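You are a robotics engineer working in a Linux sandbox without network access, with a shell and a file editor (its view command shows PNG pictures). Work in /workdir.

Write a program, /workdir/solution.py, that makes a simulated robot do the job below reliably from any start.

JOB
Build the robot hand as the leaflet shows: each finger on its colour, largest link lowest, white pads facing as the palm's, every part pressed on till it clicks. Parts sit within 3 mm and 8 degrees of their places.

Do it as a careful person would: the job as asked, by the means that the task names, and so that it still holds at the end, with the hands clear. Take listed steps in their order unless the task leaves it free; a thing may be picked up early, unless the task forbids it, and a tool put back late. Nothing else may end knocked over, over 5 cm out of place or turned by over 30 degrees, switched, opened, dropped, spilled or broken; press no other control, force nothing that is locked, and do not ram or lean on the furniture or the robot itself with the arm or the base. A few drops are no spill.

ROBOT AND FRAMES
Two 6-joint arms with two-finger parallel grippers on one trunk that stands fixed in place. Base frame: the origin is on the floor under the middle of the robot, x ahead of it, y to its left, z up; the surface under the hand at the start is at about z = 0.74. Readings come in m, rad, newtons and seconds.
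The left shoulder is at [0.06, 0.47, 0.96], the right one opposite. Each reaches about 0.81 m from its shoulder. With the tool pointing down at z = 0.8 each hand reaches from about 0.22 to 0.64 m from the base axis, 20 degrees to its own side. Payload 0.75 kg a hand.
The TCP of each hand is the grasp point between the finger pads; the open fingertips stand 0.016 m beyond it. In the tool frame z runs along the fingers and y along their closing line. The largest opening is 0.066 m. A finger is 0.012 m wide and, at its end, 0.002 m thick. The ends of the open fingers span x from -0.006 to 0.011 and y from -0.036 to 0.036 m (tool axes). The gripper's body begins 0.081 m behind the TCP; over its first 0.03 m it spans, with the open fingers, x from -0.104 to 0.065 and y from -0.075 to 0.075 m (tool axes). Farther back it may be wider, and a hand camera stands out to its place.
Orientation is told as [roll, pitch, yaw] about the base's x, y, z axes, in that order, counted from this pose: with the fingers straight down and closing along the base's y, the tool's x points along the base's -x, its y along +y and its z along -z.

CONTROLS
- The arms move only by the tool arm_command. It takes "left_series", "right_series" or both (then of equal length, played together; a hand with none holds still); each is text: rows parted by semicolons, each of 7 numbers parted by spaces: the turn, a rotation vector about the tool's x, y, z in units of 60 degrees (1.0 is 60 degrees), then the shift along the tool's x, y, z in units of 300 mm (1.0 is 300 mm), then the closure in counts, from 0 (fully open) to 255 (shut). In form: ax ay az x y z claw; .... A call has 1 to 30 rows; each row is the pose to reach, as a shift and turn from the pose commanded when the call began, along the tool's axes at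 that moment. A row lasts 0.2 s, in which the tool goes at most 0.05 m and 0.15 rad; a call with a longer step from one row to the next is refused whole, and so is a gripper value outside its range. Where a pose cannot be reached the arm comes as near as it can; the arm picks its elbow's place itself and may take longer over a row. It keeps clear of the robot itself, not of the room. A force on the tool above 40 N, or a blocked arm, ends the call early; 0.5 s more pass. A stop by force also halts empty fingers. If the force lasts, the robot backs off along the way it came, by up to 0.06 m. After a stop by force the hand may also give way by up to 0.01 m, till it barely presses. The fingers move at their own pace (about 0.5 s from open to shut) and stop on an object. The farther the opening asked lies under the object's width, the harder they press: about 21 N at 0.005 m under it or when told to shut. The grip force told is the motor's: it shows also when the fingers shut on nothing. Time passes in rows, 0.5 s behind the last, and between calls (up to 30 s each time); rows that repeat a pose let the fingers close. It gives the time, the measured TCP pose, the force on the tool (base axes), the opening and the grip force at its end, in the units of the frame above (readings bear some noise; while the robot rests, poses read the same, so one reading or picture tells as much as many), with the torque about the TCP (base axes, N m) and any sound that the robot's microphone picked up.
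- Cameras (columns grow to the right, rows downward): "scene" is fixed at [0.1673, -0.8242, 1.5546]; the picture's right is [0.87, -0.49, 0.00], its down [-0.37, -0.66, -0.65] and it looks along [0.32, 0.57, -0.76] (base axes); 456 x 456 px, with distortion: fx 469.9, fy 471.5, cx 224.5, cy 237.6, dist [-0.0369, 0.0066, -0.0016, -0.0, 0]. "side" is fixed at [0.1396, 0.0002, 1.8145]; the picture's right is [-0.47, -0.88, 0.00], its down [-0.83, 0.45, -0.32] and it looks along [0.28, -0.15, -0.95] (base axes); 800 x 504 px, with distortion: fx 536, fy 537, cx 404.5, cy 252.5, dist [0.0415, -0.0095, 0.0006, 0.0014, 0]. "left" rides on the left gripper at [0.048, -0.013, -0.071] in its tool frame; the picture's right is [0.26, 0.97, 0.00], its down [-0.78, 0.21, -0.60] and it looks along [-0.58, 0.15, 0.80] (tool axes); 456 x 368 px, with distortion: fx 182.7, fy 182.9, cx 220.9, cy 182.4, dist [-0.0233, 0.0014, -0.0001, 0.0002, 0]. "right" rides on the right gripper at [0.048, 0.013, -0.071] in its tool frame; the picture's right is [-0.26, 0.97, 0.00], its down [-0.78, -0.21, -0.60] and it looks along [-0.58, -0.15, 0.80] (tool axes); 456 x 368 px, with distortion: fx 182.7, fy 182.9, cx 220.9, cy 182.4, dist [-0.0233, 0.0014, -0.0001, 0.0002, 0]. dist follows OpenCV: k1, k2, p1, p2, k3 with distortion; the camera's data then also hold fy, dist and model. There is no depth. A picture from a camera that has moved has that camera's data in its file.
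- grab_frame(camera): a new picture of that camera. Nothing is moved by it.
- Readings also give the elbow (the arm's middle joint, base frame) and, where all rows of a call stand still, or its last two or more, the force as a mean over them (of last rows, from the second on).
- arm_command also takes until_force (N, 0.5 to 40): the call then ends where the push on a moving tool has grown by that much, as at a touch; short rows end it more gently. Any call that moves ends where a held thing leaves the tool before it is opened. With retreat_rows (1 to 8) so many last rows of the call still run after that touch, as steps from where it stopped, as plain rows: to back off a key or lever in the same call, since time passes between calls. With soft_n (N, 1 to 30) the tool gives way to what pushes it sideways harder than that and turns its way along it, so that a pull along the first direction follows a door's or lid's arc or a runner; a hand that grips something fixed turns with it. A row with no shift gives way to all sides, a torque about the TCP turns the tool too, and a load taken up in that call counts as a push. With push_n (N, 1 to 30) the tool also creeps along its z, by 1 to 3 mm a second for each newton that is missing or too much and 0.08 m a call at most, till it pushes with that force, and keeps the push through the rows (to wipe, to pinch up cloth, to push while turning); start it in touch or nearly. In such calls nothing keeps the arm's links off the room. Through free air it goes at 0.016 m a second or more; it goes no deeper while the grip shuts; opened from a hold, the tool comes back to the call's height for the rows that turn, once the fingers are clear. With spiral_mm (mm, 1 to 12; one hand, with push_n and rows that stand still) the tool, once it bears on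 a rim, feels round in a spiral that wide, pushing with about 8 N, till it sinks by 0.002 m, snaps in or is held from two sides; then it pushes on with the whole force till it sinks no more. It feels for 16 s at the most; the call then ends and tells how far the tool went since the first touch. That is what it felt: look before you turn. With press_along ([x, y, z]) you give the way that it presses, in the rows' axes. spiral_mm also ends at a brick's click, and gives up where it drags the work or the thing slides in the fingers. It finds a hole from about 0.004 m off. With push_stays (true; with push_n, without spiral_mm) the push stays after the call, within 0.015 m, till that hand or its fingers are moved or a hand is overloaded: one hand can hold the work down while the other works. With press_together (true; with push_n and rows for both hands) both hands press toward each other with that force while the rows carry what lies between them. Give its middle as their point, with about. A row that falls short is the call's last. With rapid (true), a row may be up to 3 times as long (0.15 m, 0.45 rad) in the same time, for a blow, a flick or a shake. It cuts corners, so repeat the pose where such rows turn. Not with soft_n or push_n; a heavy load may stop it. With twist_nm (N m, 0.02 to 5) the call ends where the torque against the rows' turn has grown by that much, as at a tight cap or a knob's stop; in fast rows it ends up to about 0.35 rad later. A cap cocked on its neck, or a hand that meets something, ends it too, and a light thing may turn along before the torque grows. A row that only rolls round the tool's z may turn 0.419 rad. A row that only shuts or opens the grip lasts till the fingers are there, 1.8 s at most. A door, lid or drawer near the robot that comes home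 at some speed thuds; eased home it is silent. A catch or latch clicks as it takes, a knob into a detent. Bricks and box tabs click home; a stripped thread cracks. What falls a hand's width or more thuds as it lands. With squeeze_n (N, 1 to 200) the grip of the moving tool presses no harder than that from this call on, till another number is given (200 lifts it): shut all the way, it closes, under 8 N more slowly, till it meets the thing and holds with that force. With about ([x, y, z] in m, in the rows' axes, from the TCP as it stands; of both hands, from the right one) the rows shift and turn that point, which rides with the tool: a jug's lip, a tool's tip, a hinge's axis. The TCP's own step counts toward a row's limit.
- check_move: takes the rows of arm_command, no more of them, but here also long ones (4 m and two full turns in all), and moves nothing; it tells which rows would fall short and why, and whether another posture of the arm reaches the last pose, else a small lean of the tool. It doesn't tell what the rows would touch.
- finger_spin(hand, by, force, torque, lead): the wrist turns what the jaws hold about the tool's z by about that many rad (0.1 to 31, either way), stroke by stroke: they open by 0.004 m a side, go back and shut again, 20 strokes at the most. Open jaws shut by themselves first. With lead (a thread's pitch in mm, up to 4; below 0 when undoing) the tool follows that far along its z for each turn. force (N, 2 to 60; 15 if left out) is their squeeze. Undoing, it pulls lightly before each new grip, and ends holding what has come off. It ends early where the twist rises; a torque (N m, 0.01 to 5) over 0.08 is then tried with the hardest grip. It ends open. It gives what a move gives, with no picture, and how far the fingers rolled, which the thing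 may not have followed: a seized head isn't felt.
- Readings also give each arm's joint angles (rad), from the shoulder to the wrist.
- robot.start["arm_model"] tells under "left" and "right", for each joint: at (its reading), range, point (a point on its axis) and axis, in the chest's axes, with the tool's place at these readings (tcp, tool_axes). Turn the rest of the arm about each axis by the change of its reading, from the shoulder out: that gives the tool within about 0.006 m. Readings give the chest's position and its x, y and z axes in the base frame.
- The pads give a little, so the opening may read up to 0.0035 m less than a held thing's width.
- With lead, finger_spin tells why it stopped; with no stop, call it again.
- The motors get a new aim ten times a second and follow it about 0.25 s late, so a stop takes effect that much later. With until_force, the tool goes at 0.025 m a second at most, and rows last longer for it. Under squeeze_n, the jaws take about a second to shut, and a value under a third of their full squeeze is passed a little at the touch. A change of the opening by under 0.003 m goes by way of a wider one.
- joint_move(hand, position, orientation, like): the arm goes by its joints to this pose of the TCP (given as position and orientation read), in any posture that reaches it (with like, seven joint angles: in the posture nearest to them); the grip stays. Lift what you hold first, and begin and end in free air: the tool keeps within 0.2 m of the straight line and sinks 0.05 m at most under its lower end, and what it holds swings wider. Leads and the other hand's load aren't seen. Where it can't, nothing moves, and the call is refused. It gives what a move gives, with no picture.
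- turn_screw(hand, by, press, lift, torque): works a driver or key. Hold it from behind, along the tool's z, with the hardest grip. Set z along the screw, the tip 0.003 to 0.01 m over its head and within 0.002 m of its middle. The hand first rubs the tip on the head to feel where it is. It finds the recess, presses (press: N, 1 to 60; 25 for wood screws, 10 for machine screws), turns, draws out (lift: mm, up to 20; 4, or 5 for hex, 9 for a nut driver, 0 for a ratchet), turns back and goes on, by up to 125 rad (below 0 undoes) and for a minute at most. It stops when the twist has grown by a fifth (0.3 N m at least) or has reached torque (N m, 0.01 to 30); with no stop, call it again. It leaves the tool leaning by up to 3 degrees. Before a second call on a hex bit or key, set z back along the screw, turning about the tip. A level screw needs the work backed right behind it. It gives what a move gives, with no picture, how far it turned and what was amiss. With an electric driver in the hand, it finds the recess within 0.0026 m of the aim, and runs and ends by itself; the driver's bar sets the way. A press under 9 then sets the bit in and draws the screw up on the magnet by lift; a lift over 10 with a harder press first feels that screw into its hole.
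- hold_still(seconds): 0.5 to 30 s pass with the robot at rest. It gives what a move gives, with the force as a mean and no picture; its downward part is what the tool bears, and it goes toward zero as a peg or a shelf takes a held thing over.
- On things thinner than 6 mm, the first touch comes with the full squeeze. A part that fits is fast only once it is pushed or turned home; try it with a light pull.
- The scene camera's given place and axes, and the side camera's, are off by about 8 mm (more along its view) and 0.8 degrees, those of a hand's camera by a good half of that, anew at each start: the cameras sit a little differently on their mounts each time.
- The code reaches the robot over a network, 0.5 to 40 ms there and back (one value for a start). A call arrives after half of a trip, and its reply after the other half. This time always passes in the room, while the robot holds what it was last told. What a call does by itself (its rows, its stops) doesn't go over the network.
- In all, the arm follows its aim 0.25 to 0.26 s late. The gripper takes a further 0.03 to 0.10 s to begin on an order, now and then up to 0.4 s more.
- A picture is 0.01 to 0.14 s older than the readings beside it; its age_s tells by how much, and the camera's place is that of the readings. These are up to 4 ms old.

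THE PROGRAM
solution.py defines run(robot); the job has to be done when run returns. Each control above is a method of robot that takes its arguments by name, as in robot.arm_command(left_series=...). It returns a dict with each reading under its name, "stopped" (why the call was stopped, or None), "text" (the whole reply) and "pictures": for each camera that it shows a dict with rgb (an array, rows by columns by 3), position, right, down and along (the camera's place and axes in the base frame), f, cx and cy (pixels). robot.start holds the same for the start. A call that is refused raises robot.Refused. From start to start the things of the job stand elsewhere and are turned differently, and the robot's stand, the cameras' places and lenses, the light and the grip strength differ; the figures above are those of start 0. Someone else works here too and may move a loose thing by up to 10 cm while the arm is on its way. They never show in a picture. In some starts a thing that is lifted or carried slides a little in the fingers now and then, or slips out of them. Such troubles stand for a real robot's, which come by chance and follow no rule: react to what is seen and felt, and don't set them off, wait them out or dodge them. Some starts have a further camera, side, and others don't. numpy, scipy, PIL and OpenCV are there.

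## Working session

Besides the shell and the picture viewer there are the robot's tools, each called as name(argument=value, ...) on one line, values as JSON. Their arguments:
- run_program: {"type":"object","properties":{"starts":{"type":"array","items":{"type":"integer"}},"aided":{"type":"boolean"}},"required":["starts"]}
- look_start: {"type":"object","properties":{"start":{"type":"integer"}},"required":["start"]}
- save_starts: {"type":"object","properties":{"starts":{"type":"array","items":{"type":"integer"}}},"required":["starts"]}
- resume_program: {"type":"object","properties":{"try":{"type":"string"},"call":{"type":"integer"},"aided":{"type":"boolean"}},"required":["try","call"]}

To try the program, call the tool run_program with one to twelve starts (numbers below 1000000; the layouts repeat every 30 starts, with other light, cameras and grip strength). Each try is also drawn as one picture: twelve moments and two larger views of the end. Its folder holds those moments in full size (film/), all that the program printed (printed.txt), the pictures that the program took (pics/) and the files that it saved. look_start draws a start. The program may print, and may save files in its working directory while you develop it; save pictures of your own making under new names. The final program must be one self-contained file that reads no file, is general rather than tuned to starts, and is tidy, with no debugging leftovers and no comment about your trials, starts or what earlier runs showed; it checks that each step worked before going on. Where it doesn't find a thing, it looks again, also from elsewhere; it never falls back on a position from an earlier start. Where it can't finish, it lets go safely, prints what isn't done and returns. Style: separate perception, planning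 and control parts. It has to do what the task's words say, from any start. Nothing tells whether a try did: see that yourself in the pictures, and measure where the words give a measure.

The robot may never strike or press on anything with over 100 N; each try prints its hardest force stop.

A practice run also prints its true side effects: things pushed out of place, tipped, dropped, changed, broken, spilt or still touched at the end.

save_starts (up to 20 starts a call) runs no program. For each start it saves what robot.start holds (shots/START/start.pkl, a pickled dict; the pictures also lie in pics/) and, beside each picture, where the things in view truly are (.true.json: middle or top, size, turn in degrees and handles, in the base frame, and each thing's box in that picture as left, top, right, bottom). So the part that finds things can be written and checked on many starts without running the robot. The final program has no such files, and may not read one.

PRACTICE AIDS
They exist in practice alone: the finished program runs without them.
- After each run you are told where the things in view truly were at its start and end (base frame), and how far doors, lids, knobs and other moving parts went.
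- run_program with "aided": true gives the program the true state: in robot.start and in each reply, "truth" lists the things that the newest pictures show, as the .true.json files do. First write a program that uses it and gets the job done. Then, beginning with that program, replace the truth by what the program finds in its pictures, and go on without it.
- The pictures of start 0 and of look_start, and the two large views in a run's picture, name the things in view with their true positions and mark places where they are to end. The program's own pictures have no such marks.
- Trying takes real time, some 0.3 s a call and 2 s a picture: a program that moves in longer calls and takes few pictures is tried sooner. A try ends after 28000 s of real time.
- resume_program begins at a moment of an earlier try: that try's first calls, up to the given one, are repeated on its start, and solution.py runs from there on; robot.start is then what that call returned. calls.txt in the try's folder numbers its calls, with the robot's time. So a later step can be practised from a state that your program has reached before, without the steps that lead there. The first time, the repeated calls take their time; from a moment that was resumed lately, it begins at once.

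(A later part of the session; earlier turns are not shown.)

run_program(starts=[1,2,3,9,13,29,5,7,11,17,21,25], aided=true)

```text
start 1: the program ran to its end; ended at 935 s after 439 calls; force stops 0; side effects: none; picture: runs/020_start1/film.png
truly, at the start (base frame, m): red knuckle middle [0.351, -0.22, 0.768], turned -40.0 degrees; red long link middle [0.561, -0.144, 0.763], turned 87.0 degrees; red short link middle [0.295, -0.356, 0.758], turned 49.0 degrees; fingertip middle [0.392, 0.329, 0.755], turned -152.0 degrees; green knuckle middle [0.402, -0.002, 0.768], turned 23.0 degrees; green long link middle [0.617, -0.384, 0.763], turned -112.0 degrees; green short link middle [0.405, 0.072, 0.758], turned 21.0 degrees; fingertip middle [0.471, -0.201, 0.755], turned 155.0 degrees; blue knuckle middle [0.37, -0.388, 0.768], turned 157.0 degrees; blue long link middle [0.49, -0.436, 0.763], turned 70.0 degrees; blue short link middle [0.321, -0.115, 0.758], turned 121.0 degrees; fingertip middle [0.569, -0.093, 0.755], turned -87.0 degrees; yellow knuckle middle [0.501, 0.14, 0.768], turned -164.0 degrees; yellow long link middle [0.439, -0.328, 0.763], turned -36.0 degrees; yellow short link middle [0.623, -0.124, 0.758], turned 146.0 degrees; fingertip middle [0.332, -0.014, 0.755], turned 36.0 degrees
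truly, at the end (base frame, m): red knuckle middle [0.477, -0.008, 0.864], turned -90.0 degrees; red long link middle [0.478, -0.008, 0.905], turned -90.0 degrees; red short link middle [0.474, -0.008, 0.935], turned -90.0 degrees; fingertip middle [0.475, -0.009, 0.957], turned 62.0 degrees; green knuckle middle [0.477, -0.06, 0.863], turned -91.0 degrees; green long link middle [0.477, -0.06, 0.904], turned -91.0 degrees; green short link middle [0.474, -0.06, 0.935], turned -90.0 degrees; fingertip middle [0.475, -0.06, 0.957], turned 167.0 degrees; blue knuckle middle [0.477, -0.112, 0.863], turned -90.0 degrees; blue long link middle [0.477, -0.112, 0.904], turned -90.0 degrees; blue short link middle [0.474, -0.112, 0.935], turned -90.0 degrees; fingertip middle [0.475, -0.112, 0.957], turned -16.0 degrees; yellow knuckle middle [0.477, -0.168, 0.821], turned -90.0 degrees; yellow long link middle [0.477, -0.168, 0.861], turned -90.0 degrees; yellow short link middle [0.474, -0.168, 0.892], turned -90.0 degrees; fingertip middle [0.475, -0.168, 0.914], turned 81.0 degrees
The hand is built.

start 2: the program ran to its end; ended at 1088 s after 500 calls; force stops 2, the hardest at 40 N; side effects: none; picture: runs/020_start2/film.png
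truly, at the start (base frame, m): red knuckle middle [0.583, -0.237, 0.768], turned -70.0 degrees; red long link middle [0.314, -0.233, 0.763], turned 16.0 degrees; red short link middle [0.566, -0.3, 0.758], turned 100.0 degrees; fingertip middle [0.349, 0.044, 0.755], turned 129.0 degrees; green knuckle middle [0.481, 0.172, 0.768], turned -56.0 degrees; green long link middle [0.39, -0.303, 0.763], turned 130.0 degrees; green short link middle [0.379, -0.095, 0.758], turned 113.0 degrees; fingertip middle [0.425, -0.467, 0.755], turned -65.0 degrees; blue knuckle middle [0.371, -0.246, 0.768], turned -100.0 degrees; blue long link middle [0.326, -0.047, 0.763], turned 77.0 degrees; blue short link middle [0.591, -0.02, 0.758], turned -56.0 degrees; fingertip middle [0.382, 0.396, 0.755], turned 140.0 degrees; yellow knuckle middle [0.474, 0.303, 0.768], turned 141.0 degrees; yellow long link middle [0.306, -0.342, 0.763], turned 172.0 degrees; yellow short link middle [0.539, 0.174, 0.758], turned -166.0 degrees; fingertip middle [0.58, 0.095, 0.755], turned 94.0 degrees
truly, at the end (base frame, m): red knuckle middle [0.583, -0.237, 0.768], turned -70.0 degrees; red long link middle [0.314, -0.233, 0.763], turned 16.0 degrees; red short link middle [0.566, -0.3, 0.758], turned 100.0 degrees; fingertip middle [0.349, 0.044, 0.755], turned 129.0 degrees; green knuckle middle [0.481, 0.172, 0.768], turned -56.0 degrees; green long link middle [0.39, -0.303, 0.763], turned 130.0 degrees; green short link middle [0.379, -0.095, 0.758], turned 113.0 degrees; fingertip middle [0.425, -0.467, 0.755], turned -65.0 degrees; blue knuckle middle [0.371, -0.246, 0.768], turned -100.0 degrees; blue long link middle [0.326, -0.047, 0.763], turned 77.0 degrees; blue short link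 middle [0.304, 0.122, 0.758], turned 1.0 degrees; fingertip middle [0.382, 0.396, 0.755], turned 140.0 degrees; yellow knuckle middle [0.265, -0.083, 0.759], turned -125.0 degrees; yellow long link middle [0.306, -0.342, 0.763], turned 172.0 degrees; yellow short link middle [0.539, 0.174, 0.758], turned -166.0 degrees; fingertip middle [0.58, 0.095, 0.755], turned 94.0 degrees
Not done: not every knuckle would go on. Parts that are not on the hand: yellow knuckle, blue knuckle, green knuckle, red knuckle, yellow long link, blue long link, green long link, red long link, yellow short link, blue short link, green short link, red short link, yellow fingertip, blue fingertip, green fingertip, red fingertip.

start 3: the program ran to its end; ended at 1107 s after 520 calls; force stops 0; side effects: none; picture: runs/020_start3/film.png
truly, at the start (base frame, m): red knuckle middle [0.458, -0.285, 0.768], turned -16.0 degrees; red long link middle [0.4, -0.397, 0.763], turned -86.0 degrees; red short link middle [0.309, -0.237, 0.758], turned 1.0 degrees; fingertip middle [0.61, 0.235, 0.755], turned -86.0 degrees; green knuckle middle [0.347, -0.001, 0.768], turned 115.0 degrees; green long link middle [0.37, -0.241, 0.763], turned 36.0 degrees; green short link middle [0.397, 0.349, 0.758], turned 18.0 degrees; fingertip middle [0.554, -0.135, 0.755], turned -43.0 degrees; blue knuckle middle [0.478, -0.22, 0.768], turned 9.0 degrees; blue long link middle [0.489, -0.164, 0.763], turned -173.0 degrees; blue short link middle [0.331, 0.142, 0.758], turned -150.0 degrees; fingertip middle [0.626, -0.014, 0.755], turned 164.0 degrees; yellow knuckle middle [0.514, 0.462, 0.768], turned -5.0 degrees; yellow long link middle [0.518, -0.37, 0.763], turned 134.0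 degrees; yellow short link middle [0.508, 0.201, 0.758], turned 9.0 degrees; fingertip middle [0.366, -0.081, 0.755], turned -29.0 degrees
truly, at the end (base frame, m): red knuckle middle [0.478, 0.042, 0.864], turned -90.0 degrees; red long link middle [0.478, 0.042, 0.904], turned -90.0 degrees; red short link middle [0.474, 0.042, 0.935], turned -90.0 degrees; fingertip middle [0.475, 0.042, 0.957], turned -83.0 degrees; green knuckle middle [0.478, -0.01, 0.864], turned -89.0 degrees; green long link middle [0.478, -0.01, 0.905], turned -89.0 degrees; green short link middle [0.474, -0.011, 0.935], turned -90.0 degrees; fingertip middle [0.475, -0.011, 0.957], turned -80.0 degrees; blue knuckle middle [0.478, -0.062, 0.864], turned -89.0 degrees; blue long link middle [0.478, -0.062, 0.905], turned -90.0 degrees; blue short link middle [0.474, -0.061, 0.935], turned -91.0 degrees; fingertip middle [0.476, -0.061, 0.957], turned -134.0 degrees; yellow knuckle middle [0.477, -0.118, 0.821], turned -90.0 degrees; yellow long link middle [0.477, -0.118, 0.862], turned -90.0 degrees; yellow short link middle [0.474, -0.119, 0.892], turned -90.0 degrees; fingertip middle [0.475, -0.119, 0.914], turned -74.0 degrees
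The hand is built.

start 9: the program ran to its end; ended at 2031 s after 904 calls; force stops 0; side effects: hand red tip is still touched; picture: runs/020_start9/film.png
truly, at the start (base frame, m): red knuckle middle [0.315, -0.304, 0.768], turned -124.0 degrees; red long link middle [0.36, -0.46, 0.763], turned -76.0 degrees; red short link middle [0.536, -0.293, 0.758], turned 102.0 degrees; fingertip middle [0.465, 0.003, 0.755], turned -82.0 degrees; green knuckle middle [0.389, 0.054, 0.768], turned -99.0 degrees; green long link middle [0.481, -0.266, 0.763], turned 40.0 degrees; green short link middle [0.309, -0.224, 0.758], turned -31.0 degrees; fingertip middle [0.308, -0.113, 0.755], turned 145.0 degrees; blue knuckle middle [0.571, -0.118, 0.768], turned -100.0 degrees; blue long link middle [0.552, -0.355, 0.763], turned -129.0 degrees; blue short link middle [0.624, 0.011, 0.758], turned -138.0 degrees; fingertip middle [0.376, 0.118, 0.755], turned 135.0 degrees; yellow knuckle middle [0.651, 0.235, 0.768], turned -155.0 degrees; yellow long link middle [0.488, -0.398, 0.763], turned 136.0 degrees; yellow short link middle [0.376, -0.163, 0.758], turned 144.0 degrees; fingertip middle [0.574, -0.225, 0.755], turned -110.0 degrees
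truly, at the end (base frame, m): red knuckle middle [0.477, -0.058, 0.864], turned -90.0 degrees; red long link middle [0.478, -0.058, 0.905], turned -90.0 degrees; red short link middle [0.474, -0.059, 0.935], turned -91.0 degrees; fingertip middle [0.475, -0.164, 0.963], turned -114.0 degrees; green knuckle middle [0.477, -0.11, 0.863], turned -90.0 degrees; green long link middle [0.477, -0.11, 0.904], turned -90.0 degrees; green short link middle [0.474, -0.11, 0.935], turned -89.0 degrees; fingertip middle [0.475, -0.218, 0.914], turned 148.0 degrees; blue knuckle middle [0.48, -0.162, 0.865], turned -90.0 degrees; blue long link middle [0.486, -0.162, 0.906], turned -90.0 degrees; blue short link middle [0.489, -0.162, 0.937], turned -89.0 degrees; fingertip middle [0.298, -0.161, 0.752], turned -51.0 degrees; yellow knuckle middle [0.477, -0.218, 0.821], turned -90.0 degrees; yellow long link middle [0.477, -0.218, 0.862], turned -90.0 degrees; yellow short link middle [0.474, -0.218, 0.892], turned -91.0 degrees; fingertip middle [0.316, 0.008, 0.752], turned 170.0 degrees
n.py", line 1611, in press
    self.send([self.command + lack + self.read(raised(self.tool, -sink)) - self.joints], GENTLE, rest=2)
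    ~~~~~~~~~^^^^^^^^^^^^^^^^^^^^^^^^^^^^^^^^^^^^^^^^^^^^^^^^^^^^^^^^^^^^^^^^^^^^^^^^^^^^^^^^^^^^^^^^^^^
  File "solution.py", line 1564, in send
    reply = self.call(self.robot.arm_command, **{f"{self.side}_series": series})
  File "solution.py", line 1505, in call
    reply = control(**arguments)
  File "solution.py", line 2242, in f
    if _S['n'] > 900: raise RuntimeError('call cap')
                      ^^^^^^^^^^^^^^^^^^^^^^^^^^^^^^
RuntimeError: call cap

start 13: the program ran to its end; ended at 1084 s after 514 calls; force stops 0; side effects: none; picture: runs/020_start13/film.png
truly, at the start (base frame, m): red knuckle middle [0.338, -0.25, 0.768], turned -171.0 degrees; red long link middle [0.303, -0.476, 0.763], turned -53.0 degrees; red short link middle [0.45, -0.504, 0.758], turned -72.0 degrees; fingertip middle [0.371, 0.042, 0.755], turned 102.0 degrees; green knuckle middle [0.618, 0.171, 0.768], turned -117.0 degrees; green long link middle [0.478, -0.409, 0.763], turned 154.0 degrees; green short link middle [0.341, 0.158, 0.758], turned 99.0 degrees; fingertip middle [0.519, -0.339, 0.755], turned -101.0 degrees; blue knuckle middle [0.47, -0.586, 0.768], turned 15.0 degrees; blue long link middle [0.484, 0.056, 0.763], turned -59.0 degrees; blue short link middle [0.588, -0.066, 0.758], turned -146.0 degrees; fingertip middle [0.511, 0.314, 0.755], turned 156.0 degrees; yellow knuckle middle [0.455, 0.193, 0.768], turned 77.0 degrees; yellow long link middle [0.38, -0.326, 0.763], turned 168.0 degrees; yellow short link middle [0.298, 0.09, 0.758], turned 28.0 degrees; fingertip middle [0.321, 0.216, 0.755], turned -120.0 degrees
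truly, at the end (base frame, m): red knuckle middle [0.478, -0.058, 0.864], turned -90.0 degrees; red long link middle [0.478, -0.058, 0.905], turned -90.0 degrees; red short link middle [0.475, -0.058, 0.935], turned -90.0 degrees; fingertip middle [0.475, -0.161, 0.957], turned 46.0 degrees; green knuckle middle [0.478, -0.11, 0.864], turned -90.0 degrees; green long link middle [0.478, -0.111, 0.905], turned -90.0 degrees; green short link middle [0.474, -0.111, 0.935], turned -91.0 degrees; fingertip middle [0.475, -0.218, 0.914], turned 179.0 degrees; blue knuckle middle [0.478, -0.162, 0.864], turned -90.0 degrees; blue long link middle [0.478, -0.162, 0.905], turned -90.0 degrees; blue short link middle [0.474, -0.161, 0.935], turned -89.0 degrees; fingertip middle [0.476, -0.058, 0.957], turned 15.0 degrees; yellow knuckle middle [0.478, -0.218, 0.821], turned -90.0 degrees; yellow long link middle [0.478, -0.218, 0.861], turned -90.0 degrees; yellow short link middle [0.474, -0.218, 0.892], turned -90.0 degrees; fingertip middle [0.475, -0.112, 0.957], turned 83.0 degrees
The hand is built.

start 29: the program ran to its end; ended at 1154 s after 548 calls; force stops 0; side effects: none; picture: runs/020_start29/film.png
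truly, at the start (base frame, m): red knuckle middle [0.354, -0.201, 0.768], turned -46.0 degrees; red long link middle [0.55, -0.225, 0.763], turned -55.0 degrees; red short link middle [0.476, -0.293, 0.758], turned -97.0 degrees; fingertip middle [0.473, 0.078, 0.755], turned 171.0 degrees; green knuckle middle [0.299, -0.105, 0.768], turned 73.0 degrees; green long link middle [0.258, -0.217, 0.763], turned 97.0 degrees; green short link middle [0.542, 0.109, 0.758], turned 151.0 degrees; fingertip middle [0.389, -0.398, 0.755], turned -99.0 degrees; blue knuckle middle [0.296, -0.273, 0.768], turned 83.0 degrees; blue long link middle [0.31, -0.337, 0.763], turned 59.0 degrees; blue short link middle [0.608, 0.163, 0.758], turned 129.0 degrees; fingertip middle [0.337, 0.018, 0.755], turned -1.0 degrees; yellow knuckle middle [0.392, 0.129, 0.768], turned -22.0 degrees; yellow long link middle [0.455, -0.468, 0.763], turned -28.0 degrees; yellow short link middle [0.595, -0.031, 0.758], turned 179.0 degrees; fingertip middle [0.331, 0.341, 0.755], turned 143.0 degrees
truly, at the end (base frame, m): red knuckle middle [0.428, -0.008, 0.864], turned -91.0 degrees; red long link middle [0.428, -0.008, 0.905], turned -90.0 degrees; red short link middle [0.425, -0.008, 0.935], turned -90.0 degrees; fingertip middle [0.426, -0.008, 0.957], turned -172.0 degrees; green knuckle middle [0.428, -0.06, 0.864], turned -90.0 degrees; green long link middle [0.428, -0.06, 0.905], turned -90.0 degrees; green short link middle [0.424, -0.06, 0.935], turned -90.0 degrees; fingertip middle [0.422, -0.168, 0.914], turned -53.0 degrees; blue knuckle middle [0.427, -0.112, 0.864], turned -91.0 degrees; blue long link middle [0.427, -0.112, 0.905], turned -90.0 degrees; blue short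 link middle [0.423, -0.112, 0.935], turned -90.0 degrees; fingertip middle [0.424, -0.112, 0.957], turned 62.0 degrees; yellow knuckle middle [0.427, -0.168, 0.821], turned -90.0 degrees; yellow long link middle [0.426, -0.168, 0.862], turned -91.0 degrees; yellow short link middle [0.421, -0.168, 0.892], turned -91.0 degrees; fingertip middle [0.425, -0.06, 0.957], turned -3.0 degrees
The hand is built.

start 5: the program ran to its end; ended at 914 s after 433 calls; force stops 0; side effects: none; picture: runs/020_start5/film.png
truly, at the start (base frame, m): red knuckle middle [0.599, -0.344, 0.768], turned -72.0 degrees; red long link middle [0.358, -0.44, 0.763], turned 85.0 degrees; red short link middle [0.581, -0.151, 0.758], turned -58.0 degrees; fingertip middle [0.568, 0.171, 0.755], turned 109.0 degrees; green knuckle middle [0.446, 0.114, 0.768], turned 68.0 degrees; green long link middle [0.546, -0.284, 0.763], turned -65.0 degrees; green short link middle [0.347, 0.314, 0.758], turned -146.0 degrees; fingertip middle [0.36, -0.529, 0.755], turned -130.0 degrees; blue knuckle middle [0.531, -0.503, 0.768], turned 70.0 degrees; blue long link middle [0.524, -0.398, 0.763], turned -33.0 degrees; blue short link middle [0.268, 0.107, 0.758], turned -81.0 degrees; fingertip middle [0.324, 0.195, 0.755], turned -95.0 degrees; yellow knuckle middle [0.268, 0.168, 0.768], turned 175.0 degrees; yellow long link middle [0.478, -0.335, 0.763], turned -142.0 degrees; yellow short link middle [0.561, -0.051, 0.758], turned -76.0 degrees; fingertip middle [0.334, -0.241, 0.755], turned 122.0 degrees
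truly, at the end (base frame, m): red knuckle middle [0.427, -0.058, 0.864], turned -90.0 degrees; red long link middle [0.427, -0.058, 0.905], turned -91.0 degrees; red short link middle [0.424, -0.059, 0.935], turned -90.0 degrees; fingertip middle [0.425, -0.059, 0.957], turned 17.0 degrees; green knuckle middle [0.428, -0.11, 0.863], turned -90.0 degrees; green long link middle [0.427, -0.11, 0.904], turned -90.0 degrees; green short link middle [0.424, -0.11, 0.935], turned -90.0 degrees; fingertip middle [0.426, -0.162, 0.957], turned -138.0 degrees; blue knuckle middle [0.428, -0.162, 0.864], turned -90.0 degrees; blue long link middle [0.428, -0.162, 0.905], turned -90.0 degrees; blue short link middle [0.425, -0.162, 0.935], turned -90.0 degrees; fingertip middle [0.425, -0.11, 0.957], turned 12.0 degrees; yellow knuckle middle [0.428, -0.218, 0.82], turned -89.0 degrees; yellow long link middle [0.428, -0.218, 0.861], turned -90.0 degrees; yellow short link middle [0.424, -0.218, 0.892], turned -90.0 degrees; fingertip middle [0.425, -0.218, 0.914], turned 100.0 degrees
The hand is built.

start 7: the program ran to its end; ended at 907 s after 448 calls; force stops 0; side effects: none; picture: runs/020_start7/film.png
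truly, at the start (base frame, m): red knuckle middle [0.387, 0.009, 0.768], turned 168.0 degrees; red long link middle [0.439, -0.325, 0.763], turned 71.0 degrees; red short link middle [0.499, -0.412, 0.758], turned -177.0 degrees; fingertip middle [0.307, 0.176, 0.755], turned 57.0 degrees; green knuckle middle [0.514, 0.052, 0.768], turned -157.0 degrees; green long link middle [0.318, -0.077, 0.763], turned -100.0 degrees; green short link middle [0.304, 0.052, 0.758], turned 151.0 degrees; fingertip middle [0.325, -0.326, 0.755], turned 139.0 degrees; blue knuckle middle [0.409, -0.214, 0.768], turned -134.0 degrees; blue long link middle [0.518, -0.234, 0.763], turned -151.0 degrees; blue short link middle [0.538, 0.209, 0.758], turned -97.0 degrees; fingertip middle [0.462, 0.143, 0.755], turned 92.0 degrees; yellow knuckle middle [0.435, 0.222, 0.768], turned -112.0 degrees; yellow long link middle [0.509, -0.332, 0.763], turned -1.0 degrees; yellow short link middle [0.616, -0.091, 0.758], turned 27.0 degrees; fingertip middle [0.596, -0.204, 0.755], turned -99.0 degrees
truly, at the end (base frame, m): red knuckle middle [0.477, -0.058, 0.864], turned -91.0 degrees; red long link middle [0.477, -0.058, 0.905], turned -90.0 degrees; red short link middle [0.474, -0.057, 0.935], turned -90.0 degrees; fingertip middle [0.475, -0.11, 0.957], turned -47.0 degrees; green knuckle middle [0.477, -0.11, 0.863], turned -91.0 degrees; green long link middle [0.477, -0.11, 0.904], turned -90.0 degrees; green short link middle [0.474, -0.11, 0.935], turned -90.0 degrees; fingertip middle [0.475, -0.219, 0.914], turned 169.0 degrees; blue knuckle middle [0.478, -0.162, 0.864], turned -90.0 degrees; blue long link middle [0.478, -0.162, 0.905], turned -90.0 degrees; blue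 short link middle [0.475, -0.162, 0.935], turned -90.0 degrees; fingertip middle [0.475, -0.057, 0.957], turned -21.0 degrees; yellow knuckle middle [0.477, -0.218, 0.821], turned -90.0 degrees; yellow long link middle [0.477, -0.218, 0.862], turned -90.0 degrees; yellow short link middle [0.474, -0.218, 0.892], turned -90.0 degrees; fingertip middle [0.476, -0.162, 0.957], turned -77.0 degrees
The hand is built.

start 11: the program ran to its end; ended at 867 s after 443 calls; force stops 0; side effects: none; picture: runs/020_start11/film.png
truly, at the start (base frame, m): red knuckle middle [0.274, -0.217, 0.768], turned 133.0 degrees; red long link middle [0.354, -0.302, 0.763], turned -14.0 degrees; red short link middle [0.5, -0.246, 0.758], turned -125.0 degrees; fingertip middle [0.271, -0.062, 0.755], turned -54.0 degrees; green knuckle middle [0.532, -0.15, 0.768], turned -161.0 degrees; green long link middle [0.522, -0.487, 0.763], turned 12.0 degrees; green short link middle [0.547, 0.165, 0.758], turned 150.0 degrees; fingertip middle [0.411, -0.35, 0.755], turned 52.0 degrees; blue knuckle middle [0.266, -0.341, 0.768], turned 103.0 degrees; blue long link middle [0.45, -0.525, 0.763], turned 93.0 degrees; blue short link middle [0.445, 0.096, 0.758], turned 64.0 degrees; fingertip middle [0.367, 0.029, 0.755], turned -153.0 degrees; yellow knuckle middle [0.323, 0.169, 0.768], turned 149.0 degrees; yellow long link middle [0.363, -0.579, 0.763], turned -159.0 degrees; yellow short link middle [0.533, -0.084, 0.758], turned -56.0 degrees; fingertip middle [0.298, -0.01, 0.755], turned -58.0 degrees
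truly, at the end (base frame, m): red knuckle middle [0.428, -0.058, 0.864], turned -90.0 degrees; red long link middle [0.428, -0.058, 0.905], turned -90.0 degrees; red short link middle [0.424, -0.058, 0.935], turned -90.0 degrees; fingertip middle [0.425, -0.162, 0.957], turned -104.0 degrees; green knuckle middle [0.427, -0.11, 0.863], turned -90.0 degrees; green long link middle [0.427, -0.11, 0.904], turned -90.0 degrees; green short link middle [0.424, -0.11, 0.935], turned -89.0 degrees; fingertip middle [0.425, -0.218, 0.914], turned 106.0 degrees; blue knuckle middle [0.427, -0.162, 0.864], turned -90.0 degrees; blue long link middle [0.428, -0.162, 0.905], turned -90.0 degrees; blue short link middle [0.424, -0.162, 0.935], turned -91.0 degrees; fingertip middle [0.425, -0.058, 0.957], turned -102.0 degrees; yellow knuckle middle [0.427, -0.218, 0.821], turned -90.0 degrees; yellow long link middle [0.427, -0.218, 0.861], turned -90.0 degrees; yellow short link middle [0.424, -0.218, 0.892], turned -90.0 degrees; fingertip middle [0.425, -0.11, 0.957], turned -143.0 degrees
The hand is built.

start 17: the program ran to its end; ended at 1011 s after 476 calls; force stops 0; side effects: none; picture: runs/020_start17/film.png
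truly, at the start (base frame, m): red knuckle middle [0.48, -0.286, 0.768], turned -156.0 degrees; red long link middle [0.346, -0.371, 0.763], turned -39.0 degrees; red short link middle [0.485, -0.439, 0.758], turned -90.0 degrees; fingertip middle [0.397, 0.243, 0.755], turned 2.0 degrees; green knuckle middle [0.381, 0.017, 0.768], turned 152.0 degrees; green long link middle [0.263, -0.23, 0.763], turned -61.0 degrees; green short link middle [0.346, 0.191, 0.758], turned 43.0 degrees; fingertip middle [0.318, -0.591, 0.755], turned 11.0 degrees; blue knuckle middle [0.368, -0.463, 0.768], turned -110.0 degrees; blue long link middle [0.405, -0.306, 0.763], turned -20.0 degrees; blue short link middle [0.452, 0.046, 0.758], turned 170.0 degrees; fingertip middle [0.571, -0.085, 0.755], turned -169.0 degrees; yellow knuckle middle [0.433, 0.107, 0.768], turned -71.0 degrees; yellow long link middle [0.344, -0.282, 0.763], turned -11.0 degrees; yellow short link middle [0.238, 0.036, 0.758], turned -110.0 degrees; fingertip middle [0.558, 0.006, 0.755], turned 15.0 degrees
truly, at the end (base frame, m): red knuckle middle [0.378, -0.058, 0.864], turned -90.0 degrees; red long link middle [0.378, -0.058, 0.905], turned -90.0 degrees; red short link middle [0.374, -0.059, 0.935], turned -90.0 degrees; fingertip middle [0.375, -0.11, 0.957], turned -133.0 degrees; green knuckle middle [0.377, -0.11, 0.863], turned -89.0 degrees; green long link middle [0.377, -0.11, 0.904], turned -90.0 degrees; green short link middle [0.374, -0.11, 0.935], turned -90.0 degrees; fingertip middle [0.375, -0.218, 0.914], turned 85.0 degrees; blue knuckle middle [0.377, -0.162, 0.863], turned -90.0 degrees; blue long link middle [0.377, -0.162, 0.904], turned -90.0 degrees; blue short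 link middle [0.374, -0.162, 0.935], turned -90.0 degrees; fingertip middle [0.375, -0.162, 0.957], turned 10.0 degrees; yellow knuckle middle [0.377, -0.218, 0.82], turned -90.0 degrees; yellow long link middle [0.377, -0.218, 0.861], turned -90.0 degrees; yellow short link middle [0.374, -0.218, 0.892], turned -90.0 degrees; fingertip middle [0.375, -0.059, 0.957], turned -14.0 degrees
The hand is built.

start 21: the program ran to its end; ended at 1031 s after 487 calls; force stops 0; side effects: none; picture: runs/020_start21/film.png
truly, at the start (base frame, m): red knuckle middle [0.447, -0.31, 0.768], turned 143.0 degrees; red long link middle [0.314, -0.101, 0.763], turned -129.0 degrees; red short link middle [0.505, -0.236, 0.758], turned 91.0 degrees; fingertip middle [0.551, 0.059, 0.755], turned -144.0 degrees; green knuckle middle [0.613, 0.062, 0.768], turned -158.0 degrees; green long link middle [0.565, -0.21, 0.763], turned 11.0 degrees; green short link middle [0.366, -0.053, 0.758], turned -76.0 degrees; fingertip middle [0.49, -0.407, 0.755], turned -169.0 degrees; blue knuckle middle [0.459, -0.468, 0.768], turned 11.0 degrees; blue long link middle [0.441, -0.2, 0.763], turned -70.0 degrees; blue short link middle [0.38, 0.046, 0.758], turned 123.0 degrees; fingertip middle [0.494, 0.107, 0.755], turned 44.0 degrees; yellow knuckle middle [0.502, 0.22, 0.768], turned 158.0 degrees; yellow long link middle [0.544, -0.34, 0.763], turned 32.0 degrees; yellow short link middle [0.632, -0.185, 0.758], turned 87.0 degrees; fingertip middle [0.441, 0.139, 0.755], turned 122.0 degrees
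truly, at the end (base frame, m): red knuckle middle [0.477, -0.008, 0.864], turned -91.0 degrees; red long link middle [0.477, -0.008, 0.904], turned -90.0 degrees; red short link middle [0.474, -0.008, 0.935], turned -90.0 degrees; fingertip middle [0.475, -0.008, 0.957], turned 158.0 degrees; green knuckle middle [0.478, -0.06, 0.864], turned -91.0 degrees; green long link middle [0.478, -0.06, 0.905], turned -90.0 degrees; green short link middle [0.475, -0.061, 0.935], turned -90.0 degrees; fingertip middle [0.475, -0.168, 0.914], turned -126.0 degrees; blue knuckle middle [0.477, -0.112, 0.864], turned -91.0 degrees; blue long link middle [0.477, -0.112, 0.904], turned -90.0 degrees; blue short link middle [0.474, -0.112, 0.935], turned -90.0 degrees; fingertip middle [0.476, -0.061, 0.957], turned 56.0 degrees; yellow knuckle middle [0.477, -0.168, 0.82], turned -90.0 degrees; yellow long link middle [0.477, -0.168, 0.861], turned -91.0 degrees; yellow short link middle [0.474, -0.168, 0.892], turned -90.0 degrees; fingertip middle [0.475, -0.112, 0.957], turned 56.0 degrees
The hand is built.

start 25: the program ran to its end; ended at 1198 s after 541 calls; force stops 0; side effects: none; picture: runs/020_start25/film.png
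truly, at the start (base frame, m): red knuckle middle [0.418, -0.126, 0.768], turned -127.0 degrees; red long link middle [0.34, -0.346, 0.763], turned 136.0 degrees; red short link middle [0.599, -0.203, 0.758], turned -106.0 degrees; fingertip middle [0.389, 0.234, 0.755], turned 162.0 degrees; green knuckle middle [0.604, 0.289, 0.768], turned -135.0 degrees; green long link middle [0.517, -0.451, 0.763], turned -63.0 degrees; green short link middle [0.581, -0.142, 0.758], turned 88.0 degrees; fingertip middle [0.44, -0.365, 0.755], turned -143.0 degrees; blue knuckle middle [0.349, -0.253, 0.768], turned -32.0 degrees; blue long link middle [0.303, -0.147, 0.763], turned 135.0 degrees; blue short link middle [0.366, 0.427, 0.758], turned -25.0 degrees; fingertip middle [0.47, 0.181, 0.755], turned 49.0 degrees; yellow knuckle middle [0.661, 0.114, 0.768], turned -120.0 degrees; yellow long link middle [0.521, -0.16, 0.763], turned 63.0 degrees; yellow short link middle [0.519, 0.218, 0.758], turned 159.0 degrees; fingertip middle [0.408, 0.105, 0.755], turned -172.0 degrees
truly, at the end (base frame, m): red knuckle middle [0.477, 0.042, 0.864], turned -90.0 degrees; red long link middle [0.477, 0.042, 0.905], turned -90.0 degrees; red short link middle [0.474, 0.042, 0.935], turned -90.0 degrees; fingertip middle [0.475, -0.01, 0.957], turned -129.0 degrees; green knuckle middle [0.478, -0.01, 0.863], turned -91.0 degrees; green long link middle [0.478, -0.01, 0.904], turned -90.0 degrees; green short link middle [0.474, -0.01, 0.935], turned -90.0 degrees; fingertip middle [0.475, -0.118, 0.914], turned 99.0 degrees; blue knuckle middle [0.478, -0.062, 0.864], turned -90.0 degrees; blue long link middle [0.478, -0.062, 0.905], turned -90.0 degrees; blue short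 link middle [0.475, -0.062, 0.935], turned -90.0 degrees; fingertip middle [0.475, 0.043, 0.957], turned -141.0 degrees; yellow knuckle middle [0.478, -0.118, 0.82], turned -90.0 degrees; yellow long link middle [0.478, -0.118, 0.861], turned -91.0 degrees; yellow short link middle [0.474, -0.118, 0.892], turned -90.0 degrees; fingertip middle [0.476, -0.062, 0.957], turned 83.0 degrees
The hand is built.
```

```bash
cd /workdir && cp -r src /tmp/src_020 && cut -c1-230 runs/020_start2/log.txt | grep -v -E "^ *(BENCH|   )" | sed -n 1,110p
```

```text
 190 129.3 c44 p17 calibrated l n4 med 1.4 max 2.5 [-1.8 -0.3  0.4  2.6 -3.3  4.6] r n8 med 1.2 max 1.4 [-0.6  0.4 -0.7 -0.7  1.5  1. ] [478.5 -15.3 740.3]
 203 129.3 c44 p17 calibrated l n9 med 1.5 max 2.3 [-1.5 -0.1  0.1  2.4 -3.4  5. ] r n8 med 1.2 max 1.5 [-0.7  0.3 -0.6 -0.7  1.5  0.9] [479.4 -16.  740.8]
 427 182.6 c57 p22 BENCH survey leaflet (array([ 739.4, -275.5]), -8) blue knuckle [ 372. -250.] w21; green knuckle [487. 169.] w9; red long link [ 318. -236.] w13; blue long link [331. -52.] w13; yellow long link [ 307. -347.] w6
 429 182.6 c57 p22 room blue short link [596.9 -28.3 758. ] inf 9.84
 450 193.8 c60 p23 examine blue short link [  0.  -31.3 -34.  -43.2] [  0.  -15.7 -16.4 -17.3] [86.4 37.9 93.  42.5]
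 453 193.8 c60 p23 STEP blue short link right relay cost 9.1 face -256 tilt -33 h 17 [596.5 -28.8 757.4] ASKEW [-0.95, -0.24, 0.21] upright [  0.  -47.  -50.4 -60.5]
 460 203.5 c63 p23    grip [-1.7  0.1 -2.7] [0.2 0.  0.1] F [0.2 0.5 2.2]
 473 210.0 c67 p24 in hand 0.87 [ 1.9 -0.9  0.2] [-17.5   1.6  -4.8] gap 23.3
 480 210.0 c67 p24 replanned (False, np.float64(4.050216648767405))
 487 215.1 c69 p25 in hand 0.92 [-0.   0.1 -0.2] [-0.5  1.1 -0. ] gap 23.3
 492 218.5 c71 p25    down [ 0.3 -0.5 -1.6] [-0.1 -0.2 -0. ] F [-2.7 -3.7  1.8]
 508 230.3 c77 p26 examine yellow knuckle [   0.  -134.7  -32.5 -152.5] [   0.   -92.4   -4.2 -132.6] [93.5 49.  83.6 44.1]
 508 230.3 c77 p26 STEP yellow knuckle left relay cost 3.4 face -90 tilt 30 h 27 [481.7 298.  765.3]  upright [  0.  -90.  -36.7 -90. ]
 512 236.1 c80 p26    grip [ 0.2 -1.3 -1.1] [-0.1  0.1 -0.1] F [ 0.5 -0.8  1.4]
 530 249.2 c85 p27 in hand 0.95 [-6.  -0.2 10.9] [ 0.1 -1.8  0.3] gap 33.9
 538 249.2 c85 p27 replanned (False, np.float64(3.1961833043733443))
 544 253.5 c87 p28 in hand 0.97 [-0.4  0.  -0. ] [ 0.1 -1.3  0.2] gap 33.9
 547 255.8 c88 p28   reply ["left hand out of reach, approached as far as the arm can: row 5 (row 5: the arm would meet the robot's body; short by 0.006 m and 0.0 rad)"]
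 548 256.8 c89 p28   reply ["left hand out of reach, approached as far as the arm can: row 2 (row 2: the arm would meet the robot's body; short by 0.004 m and 0.0 rad)"]
 548 256.8 c89 p28    down [-0.2 -4.6 25.2] [-0.1 -0.4 -1. ] F [-0.2 -0.3 13.6]
 564 270.7 c95 p29 gone yellow knuckle [ 309.6 -124.6  768.5] 3.53
 646 303.9 c102 p32 identify ['kn', 'kn', 'kn', 'kn', 'kn', 'kn', 'kn', 'kn', 'kn', 'kn'] [ 370.2  759.8  813.8 1046.8  848.6  663.4  712.4  777.8 1049.3  837.7]
 646 303.9 c102 p32 studied yellow knuckle [ 267.4 -100.1  758.8] False [0. 0. 0. 0.]
 697 324.3 c105 p33 STEP yellow knuckle right relay cost 5.3 face 90 tilt 52 h 27 [270.8 -96.8 760.9]  LYING [0. 0. 0. 0.]
 713 350.0 c107 p33   reply ["right hand out of reach, approached as far as the arm can: row 3 (row 3: the arm would meet the robot's body; short by 0.006 m and 0.0 rad)"]
 714 350.8 c108 p33   reply ["right hand out of reach, approached as far as the arm can: row 1 (row 1: the arm would meet the robot's body; short by 0.003 m and 0.0 rad)"]
 714 350.8 c108 p33    grip [ 1.4 -0.1 22.3] [ 0.2 -0.2 -0.2] F [ 0.  -1.7  2.3]
 714 350.8 c108 p33 MISHAP the jaws came down on something
 778 369.1 c115 p35 identify ['lo', 'kn', 'kn', 'kn', 'kn', 'kn', 'kn', 'kn', 'kn', 'kn'] [ 496.8  625.   698.5 1017.8  764.4  473.4  643.4  678.9 1017.8  764.7]
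 779 369.1 c115 p35 studied yellow knuckle [268.  -97.4 756.9] False [0. 0. 0. 0.]
 811 390.8 c117 p36 STEP yellow knuckle right relay cost 7.4 face 90 tilt 52 h 27 [270.3 -97.2 757.9]  LYING [0. 0. 0. 0.]
 814 394.4 c119 p36   reply ["right hand out of reach, approached as far as the arm can: row 1 (row 1: the arm would meet the robot's body; short by 0.004 m and 0.017 rad)"]
 815 395.5 c120 p36   reply ["right hand out of reach, approached as far as the arm can: row 3 (row 3: the arm would meet the robot's body; short by 0.009 m and 0.0 rad)"]
 815 395.5 c120 p36    grip [-2.2 -1.6 30.5] [-0.2  0.2 -1.4] F [ 0.1  2.7 -2.2]
 815 395.5 c120 p36 MISHAP the jaws came down on something
 882 418.3 c127 p38 identify ['kn', 'kn', 'kn', 'kn', 'kn', 'kn', 'kn', 'kn', 'kn', 'kn'] [ 528.1  688.4  727.  1075.5  830.8  556.9  684.   752.6 1074.1  847. ]
 883 418.3 c127 p38 studied yellow knuckle [267.9 -97.8 756.7] False [0. 0. 0. 0.]
 922 443.9 c134 p41 STEP yellow knuckle left relay cost 5.5 face 90 tilt 52 h 27 [272.5 -96.4 760.3]  LYING [0. 0. 0. 0.]
 928 451.8 c138 p41   reply ["left hand out of reach, approached as far as the arm can: row 5 (row 5: the arm would meet the robot's body; short by 0.007 m and 0.017 rad)"]
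 930 454.0 c140 p41   reply ["left hand out of reach, approached as far as the arm can: row 3 (row 3: the arm would meet the robot's body; short by 0.006 m and 0.017 rad)"]
 930 454.0 c140 p41 MISHAP the arm does not get to its pose
 973 470.0 c147 p43 identify ['kn', 'kn', 'kn', 'kn', 'kn', 'kn', 'kn', 'kn', 'kn', 'kn'] [372.9 715.3 385.7 992.7 822.3 671.  660.3 726.6 992.4 773.6]
 973 470.0 c147 p43 studied yellow knuckle [ 266.8 -100.2  758.9] False [0. 0. 0. 0.]
 987 484.1 c149 p44 STEP yellow knuckle left relay cost 6.4 face 90 tilt 52 h 27 [273.1 -97.2 760.2]  LYING [0. 0. 0. 0.]
 994 492.5 c154 p44   reply ["left hand out of reach, approached as far as the arm can: row 2 (row 2: the arm would meet the robot's body; short by 0.018 m and 0.017 rad)"]
 995 493.6 c155 p44   reply ["left hand out of reach, approached as far as the arm can: row 3 (row 3: the arm would meet the robot's body; short by 0.005 m and 0.017 rad)"]
 995 493.6 c155 p44 MISHAP the arm does not get to its pose
 997 495.3 c157 p44   reply ["left hand out of reach, approached as far as the arm can: row 1 (row 1: the arm would meet the robot's body; short by 0.006 m and 0.017 rad)"]
 998 495.3 c157 p44 MISHAP it found no way there; nothing moved
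1000 497.6 c159 p44   reply ["left hand out of reach, approached as far as the arm can: row 4 (row 4: the arm would meet the robot's body; short by 0.014 m and 0.0 rad)"]
1000 497.6 c159 p44 MISHAP it found no way there; nothing moved
1002 499.6 c161 p44   reply ["left hand out of reach, approached as far as the arm can: row 2 (row 2: the arm would meet the robot's body; short by 0.018 m and 0.017 rad)", "stopped in row 3 (left hand): the force on the tool pass
1002 499.6 c161 p44 MISHAP stopped in row 3 (left hand): the force on the tool passed its limit at 40 N (the readings are from after the stop) (hand on the robot's body); the commanded pose is now the measured one
1015 508.9 c166 p45 gone blue long link [336.3 -50.4 763.5] 7.62
1015 508.9 c166 p45 gone blue short link [310.2 119.5 758. ] 25.48
1015 508.9 c166 p45 gone yellow knuckle [273.1 -97.2 760.2] 10.80
1019 513.7 c167 p45   reply ['left hand out of reach, approached as far as the arm can: row 4 (row 4: joint 4 at its end (1 is at the shoulder); short by 0.023 m and 0.157 rad)']
1034 513.7 c168 p46 gone green short link [ 389.6 -101.6  758. ] 5.70
1034 513.7 c168 p46 gone fingertip [360.7  41.3 755. ] 5.23
1040 521.7 c169 p46   reply ["left hand out of reach, approached as far as the arm can: row 10 (row 10: the arm would meet the robot's body; short by 0.033 m and 0.0 rad)"]
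1042 521.7 c170 p47 gone red long link [ 317.4 -235.6  763.5] 9.53
1042 521.7 c170 p47 gone red knuckle [ 318.7 -303.8  768.5] 2.10
1042 521.7 c170 p47 gone blue long link [348.9 -95.  763.5] 4.52
1042 521.7 c170 p47 gone green short link [ 412. -156.  758.] 3.58
1042 521.7 c170 p47 gone blue short link [318.9  75.1 758. ] 5.87
1042 521.7 c170 p47 gone fingertip [344.2  -9.2 755. ] 4.08
1042 521.7 c170 p47 gone yellow knuckle [ 283.5 -134.9  759.5] 2.98
1043 523.5 c171 p47   reply ["left hand out of reach, approached as far as the arm can: row 1 (row 1: the arm would meet the robot's body; short by 0.007 m and 0.122 rad)"]
1046 524.8 c173 p48   reply ["left hand out of reach, approached as far as the arm can: row 1 (row 1: the arm would meet the robot's body; short by 0.025 m and 0.14 rad)"]
1049 526.0 c175 p49   reply ["left hand out of reach, approached as far as the arm can: row 1 (row 1: the arm would meet the robot's body; short by 0.032 m and 0.14 rad)"]
1061 531.3 c178 p50   reply ['left hand out of reach, approached as far as the arm can: row 2 (row 2: joint 2 at its end (1 is at the shoulder); short by 0.024 m and 0.052 rad)']
1063 534.8 c179 p50   reply ['left hand out of reach, approached as far as the arm can: row 15 (row 15: joint 4 at its end (1 is at the shoulder); short by 0.022 m and 0.087 rad)']
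1072 542.3 c183 p51   reply ['left hand out of reach, approached as far as the arm can: row 9 (row 9: joint 4 at its end (1 is at the shoulder); short by 0.042 m and 0.087 rad)']
1093 542.3 c184 p52 gone green knuckle [487.1 169.2 768.5] 4.74
1099 551.8 c185 p52   reply ['left hand out of reach, approached as far as the arm can: row 6 (row 6: joint 5 at its end (1 is at the shoulder); short by 0.008 m and 0.017 rad)']
1101 551.8 c186 p53 gone fingertip [354.5  42.8 755. ] 1.36
1103 553.3 c187 p53   reply ['left hand out of reach, approached as far as the arm can: row 1 (row 1: joint 5 at its end (1 is at the shoulder); short by 0.037 m and 0.122 rad)']
1106 554.7 c189 p54   reply ['left hand out of reach, approached as far as the arm can: row 1 (row 1: joint 5 at its end (1 is at the shoulder); short by 0.022 m and 0.105 rad)']
1109 556.2 c191 p55   reply ['left hand out of reach, approached as far as the arm can: row 1 (row 1: joint 5 at its end (1 is at the shoulder); short by 0.033 m and 0.122 rad)']
1112 557.4 c193 p56   reply ['left hand out of reach, approached as far as the arm can: row 1 (row 1: joint 5 at its end (1 is at the shoulder); short by 0.025 m and 0.105 rad)']
1117 560.4 c195 p57 gone fingertip [632.7  45.  755. ] 1.36
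1119 561.8 c196 p57   reply ['left hand out of reach, approached as far as the arm can: row 1 (row 1: joint 5 at its end (1 is at the shoulder); short by 0.04 m and 0.087 rad)']
1129 567.9 c199 p58   reply ['left hand out of reach, approached as far as the arm can: row 1 (row 1: joint 5 at its end (1 is at the shoulder); short by 0.043 m and 0.087 rad)']
1137 571.9 c202 p59   reply ['left hand out of reach, approached as far as the arm can: row 1 (row 1: joint 5 at its end (1 is at the shoulder); short by 0.041 m and 0.087 rad)']
1143 575.7 c205 p60   reply ['left hand out of reach, approached as far as the arm can: row 1 (row 1: joint 5 at its end (1 is at the shoulder); short by 0.043 m and 0.087 rad)']
1150 581.5 c209 p61   reply ['left hand out of reach, approached as far as the arm can: row 1 (row 1: joint 5 at its end (1 is at the shoulder); short by 0.042 m and 0.087 rad)']
1154 583.1 c211 p62   reply ['left hand out of reach, approached as far as the arm can: row 1 (row 1: joint 5 at its end (1 is at the shoulder); short by 0.032 m and 0.105 rad)']
1158 584.5 c213 p63   reply ['left hand out of reach, approached as far as the arm can: row 1 (row 1: joint 5 at its end (1 is at the shoulder); short by 0.033 m and 0.087 rad)']
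1161 585.8 c215 p64   reply ['left hand out of reach, approached as far as the arm can: row 1 (row 1: joint 5 at its end (1 is at the shoulder); short by 0.032 m and 0.087 rad)']
1166 587.3 c217 p65   reply ['left hand out of reach, approached as far as the arm can: row 1 (row 1: joint 5 at its end (1 is at the shoulder); short by 0.032 m and 0.105 rad)']
1169 588.8 c219 p66   reply ['left hand out of reach, approached as far as the arm can: row 2 (row 2: joint 5 at its end (1 is at the shoulder); short by 0.029 m and 0.14 rad)']
1173 590.3 c221 p67   reply ['left hand out of reach, approached as far as the arm can: row 1 (row 1: joint 5 at its end (1 is at the shoulder); short by 0.039 m and 0.052 rad)']
1178 591.9 c223 p68   reply ['left hand out of reach, approached as far as the arm can: row 1 (row 1: joint 5 at its end (1 is at the shoulder); short by 0.032 m and 0.087 rad)']
1181 593.2 c225 p69   reply ['left hand out of reach, approached as far as the arm can: row 1 (row 1: joint 5 at its end (1 is at the shoulder); short by 0.011 m and 0.017 rad)']
1184 594.5 c227 p70   reply ['left hand out of reach, approached as far as the arm can: row 1 (row 1: joint 5 at its end (1 is at the shoulder); short by 0.021 m and 0.07 rad)']
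1187 595.9 c229 p71   reply ["left hand out of reach, approached as far as the arm can: row 1 (row 1: the arm would meet the robot's body; short by 0.018 m and 0.035 rad)"]
1195 602.2 c233 p72   reply ["left hand out of reach, approached as far as the arm can: row 1 (row 1: the arm would meet the robot's body; short by 0.045 m and 0.087 rad)"]
1199 603.6 c235 p73   reply ["left hand out of reach, approached as far as the arm can: row 1 (row 1: the arm would meet the robot's body; short by 0.042 m and 0.017 rad)"]
1204 605.0 c237 p74   reply ['left hand out of reach, approached as far as the arm can: row 1 (row 1: joint 5 at its end (1 is at the shoulder); short by 0.044 m and 0.052 rad)']
1210 606.5 c239 p75   reply ['left hand out of reach, approached as far as the arm can: row 1 (row 1: joint 5 at its end (1 is at the shoulder); short by 0.046 m and 0.052 rad)']
1215 608.1 c241 p76   reply ["left hand out of reach, approached as far as the arm can: row 1 (row 1: the arm would meet the robot's body; short by 0.046 m and 0.105 rad)"]
1219 609.7 c243 p77   reply ["left hand out of reach, approached as far as the arm can: row 1 (row 1: the arm would meet the robot's body; short by 0.045 m and 0.07 rad)"]
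1224 611.1 c245 p78   reply ['left hand out of reach, approached as far as the arm can: row 1 (row 1: joint 5 at its end (1 is at the shoulder); short by 0.022 m and 0.07 rad)']
1228 612.8 c247 p79   reply ["left hand out of reach, approached as far as the arm can: row 1 (row 1: the arm would meet the robot's body; short by 0.042 m and 0.035 rad)"]
1232 614.0 c249 p80   reply ["left hand out of reach, approached as far as the arm can: row 1 (row 1: the arm would meet the robot's body; short by 0.043 m and 0.07 rad)"]
1236 615.3 c251 p81   reply ["left hand out of reach, approached as far as the arm can: row 1 (row 1: the arm would meet the robot's body; short by 0.047 m and 0.035 rad)"]
1241 616.8 c253 p82   reply ["left hand out of reach, approached as far as the arm can: row 1 (row 1: the arm would meet the robot's body; short by 0.046 m and 0.087 rad)"]
1245 618.3 c255 p83   reply ["left hand out of reach, approached as far as the arm can: row 1 (row 1: the arm would meet the robot's body; short by 0.045 m and 0.035 rad)"]
1249 619.8 c257 p84   reply ['left hand out of reach, approached as far as the arm can: row 1 (row 1: joint 5 at its end (1 is at the shoulder); short by 0.034 m and 0.087 rad)']
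1254 621.5 c259 p85   reply ["left hand out of reach, approached as far as the arm can: row 1 (row 1: the arm would meet the robot's body; short by 0.045 m and 0.07 rad)"]
```

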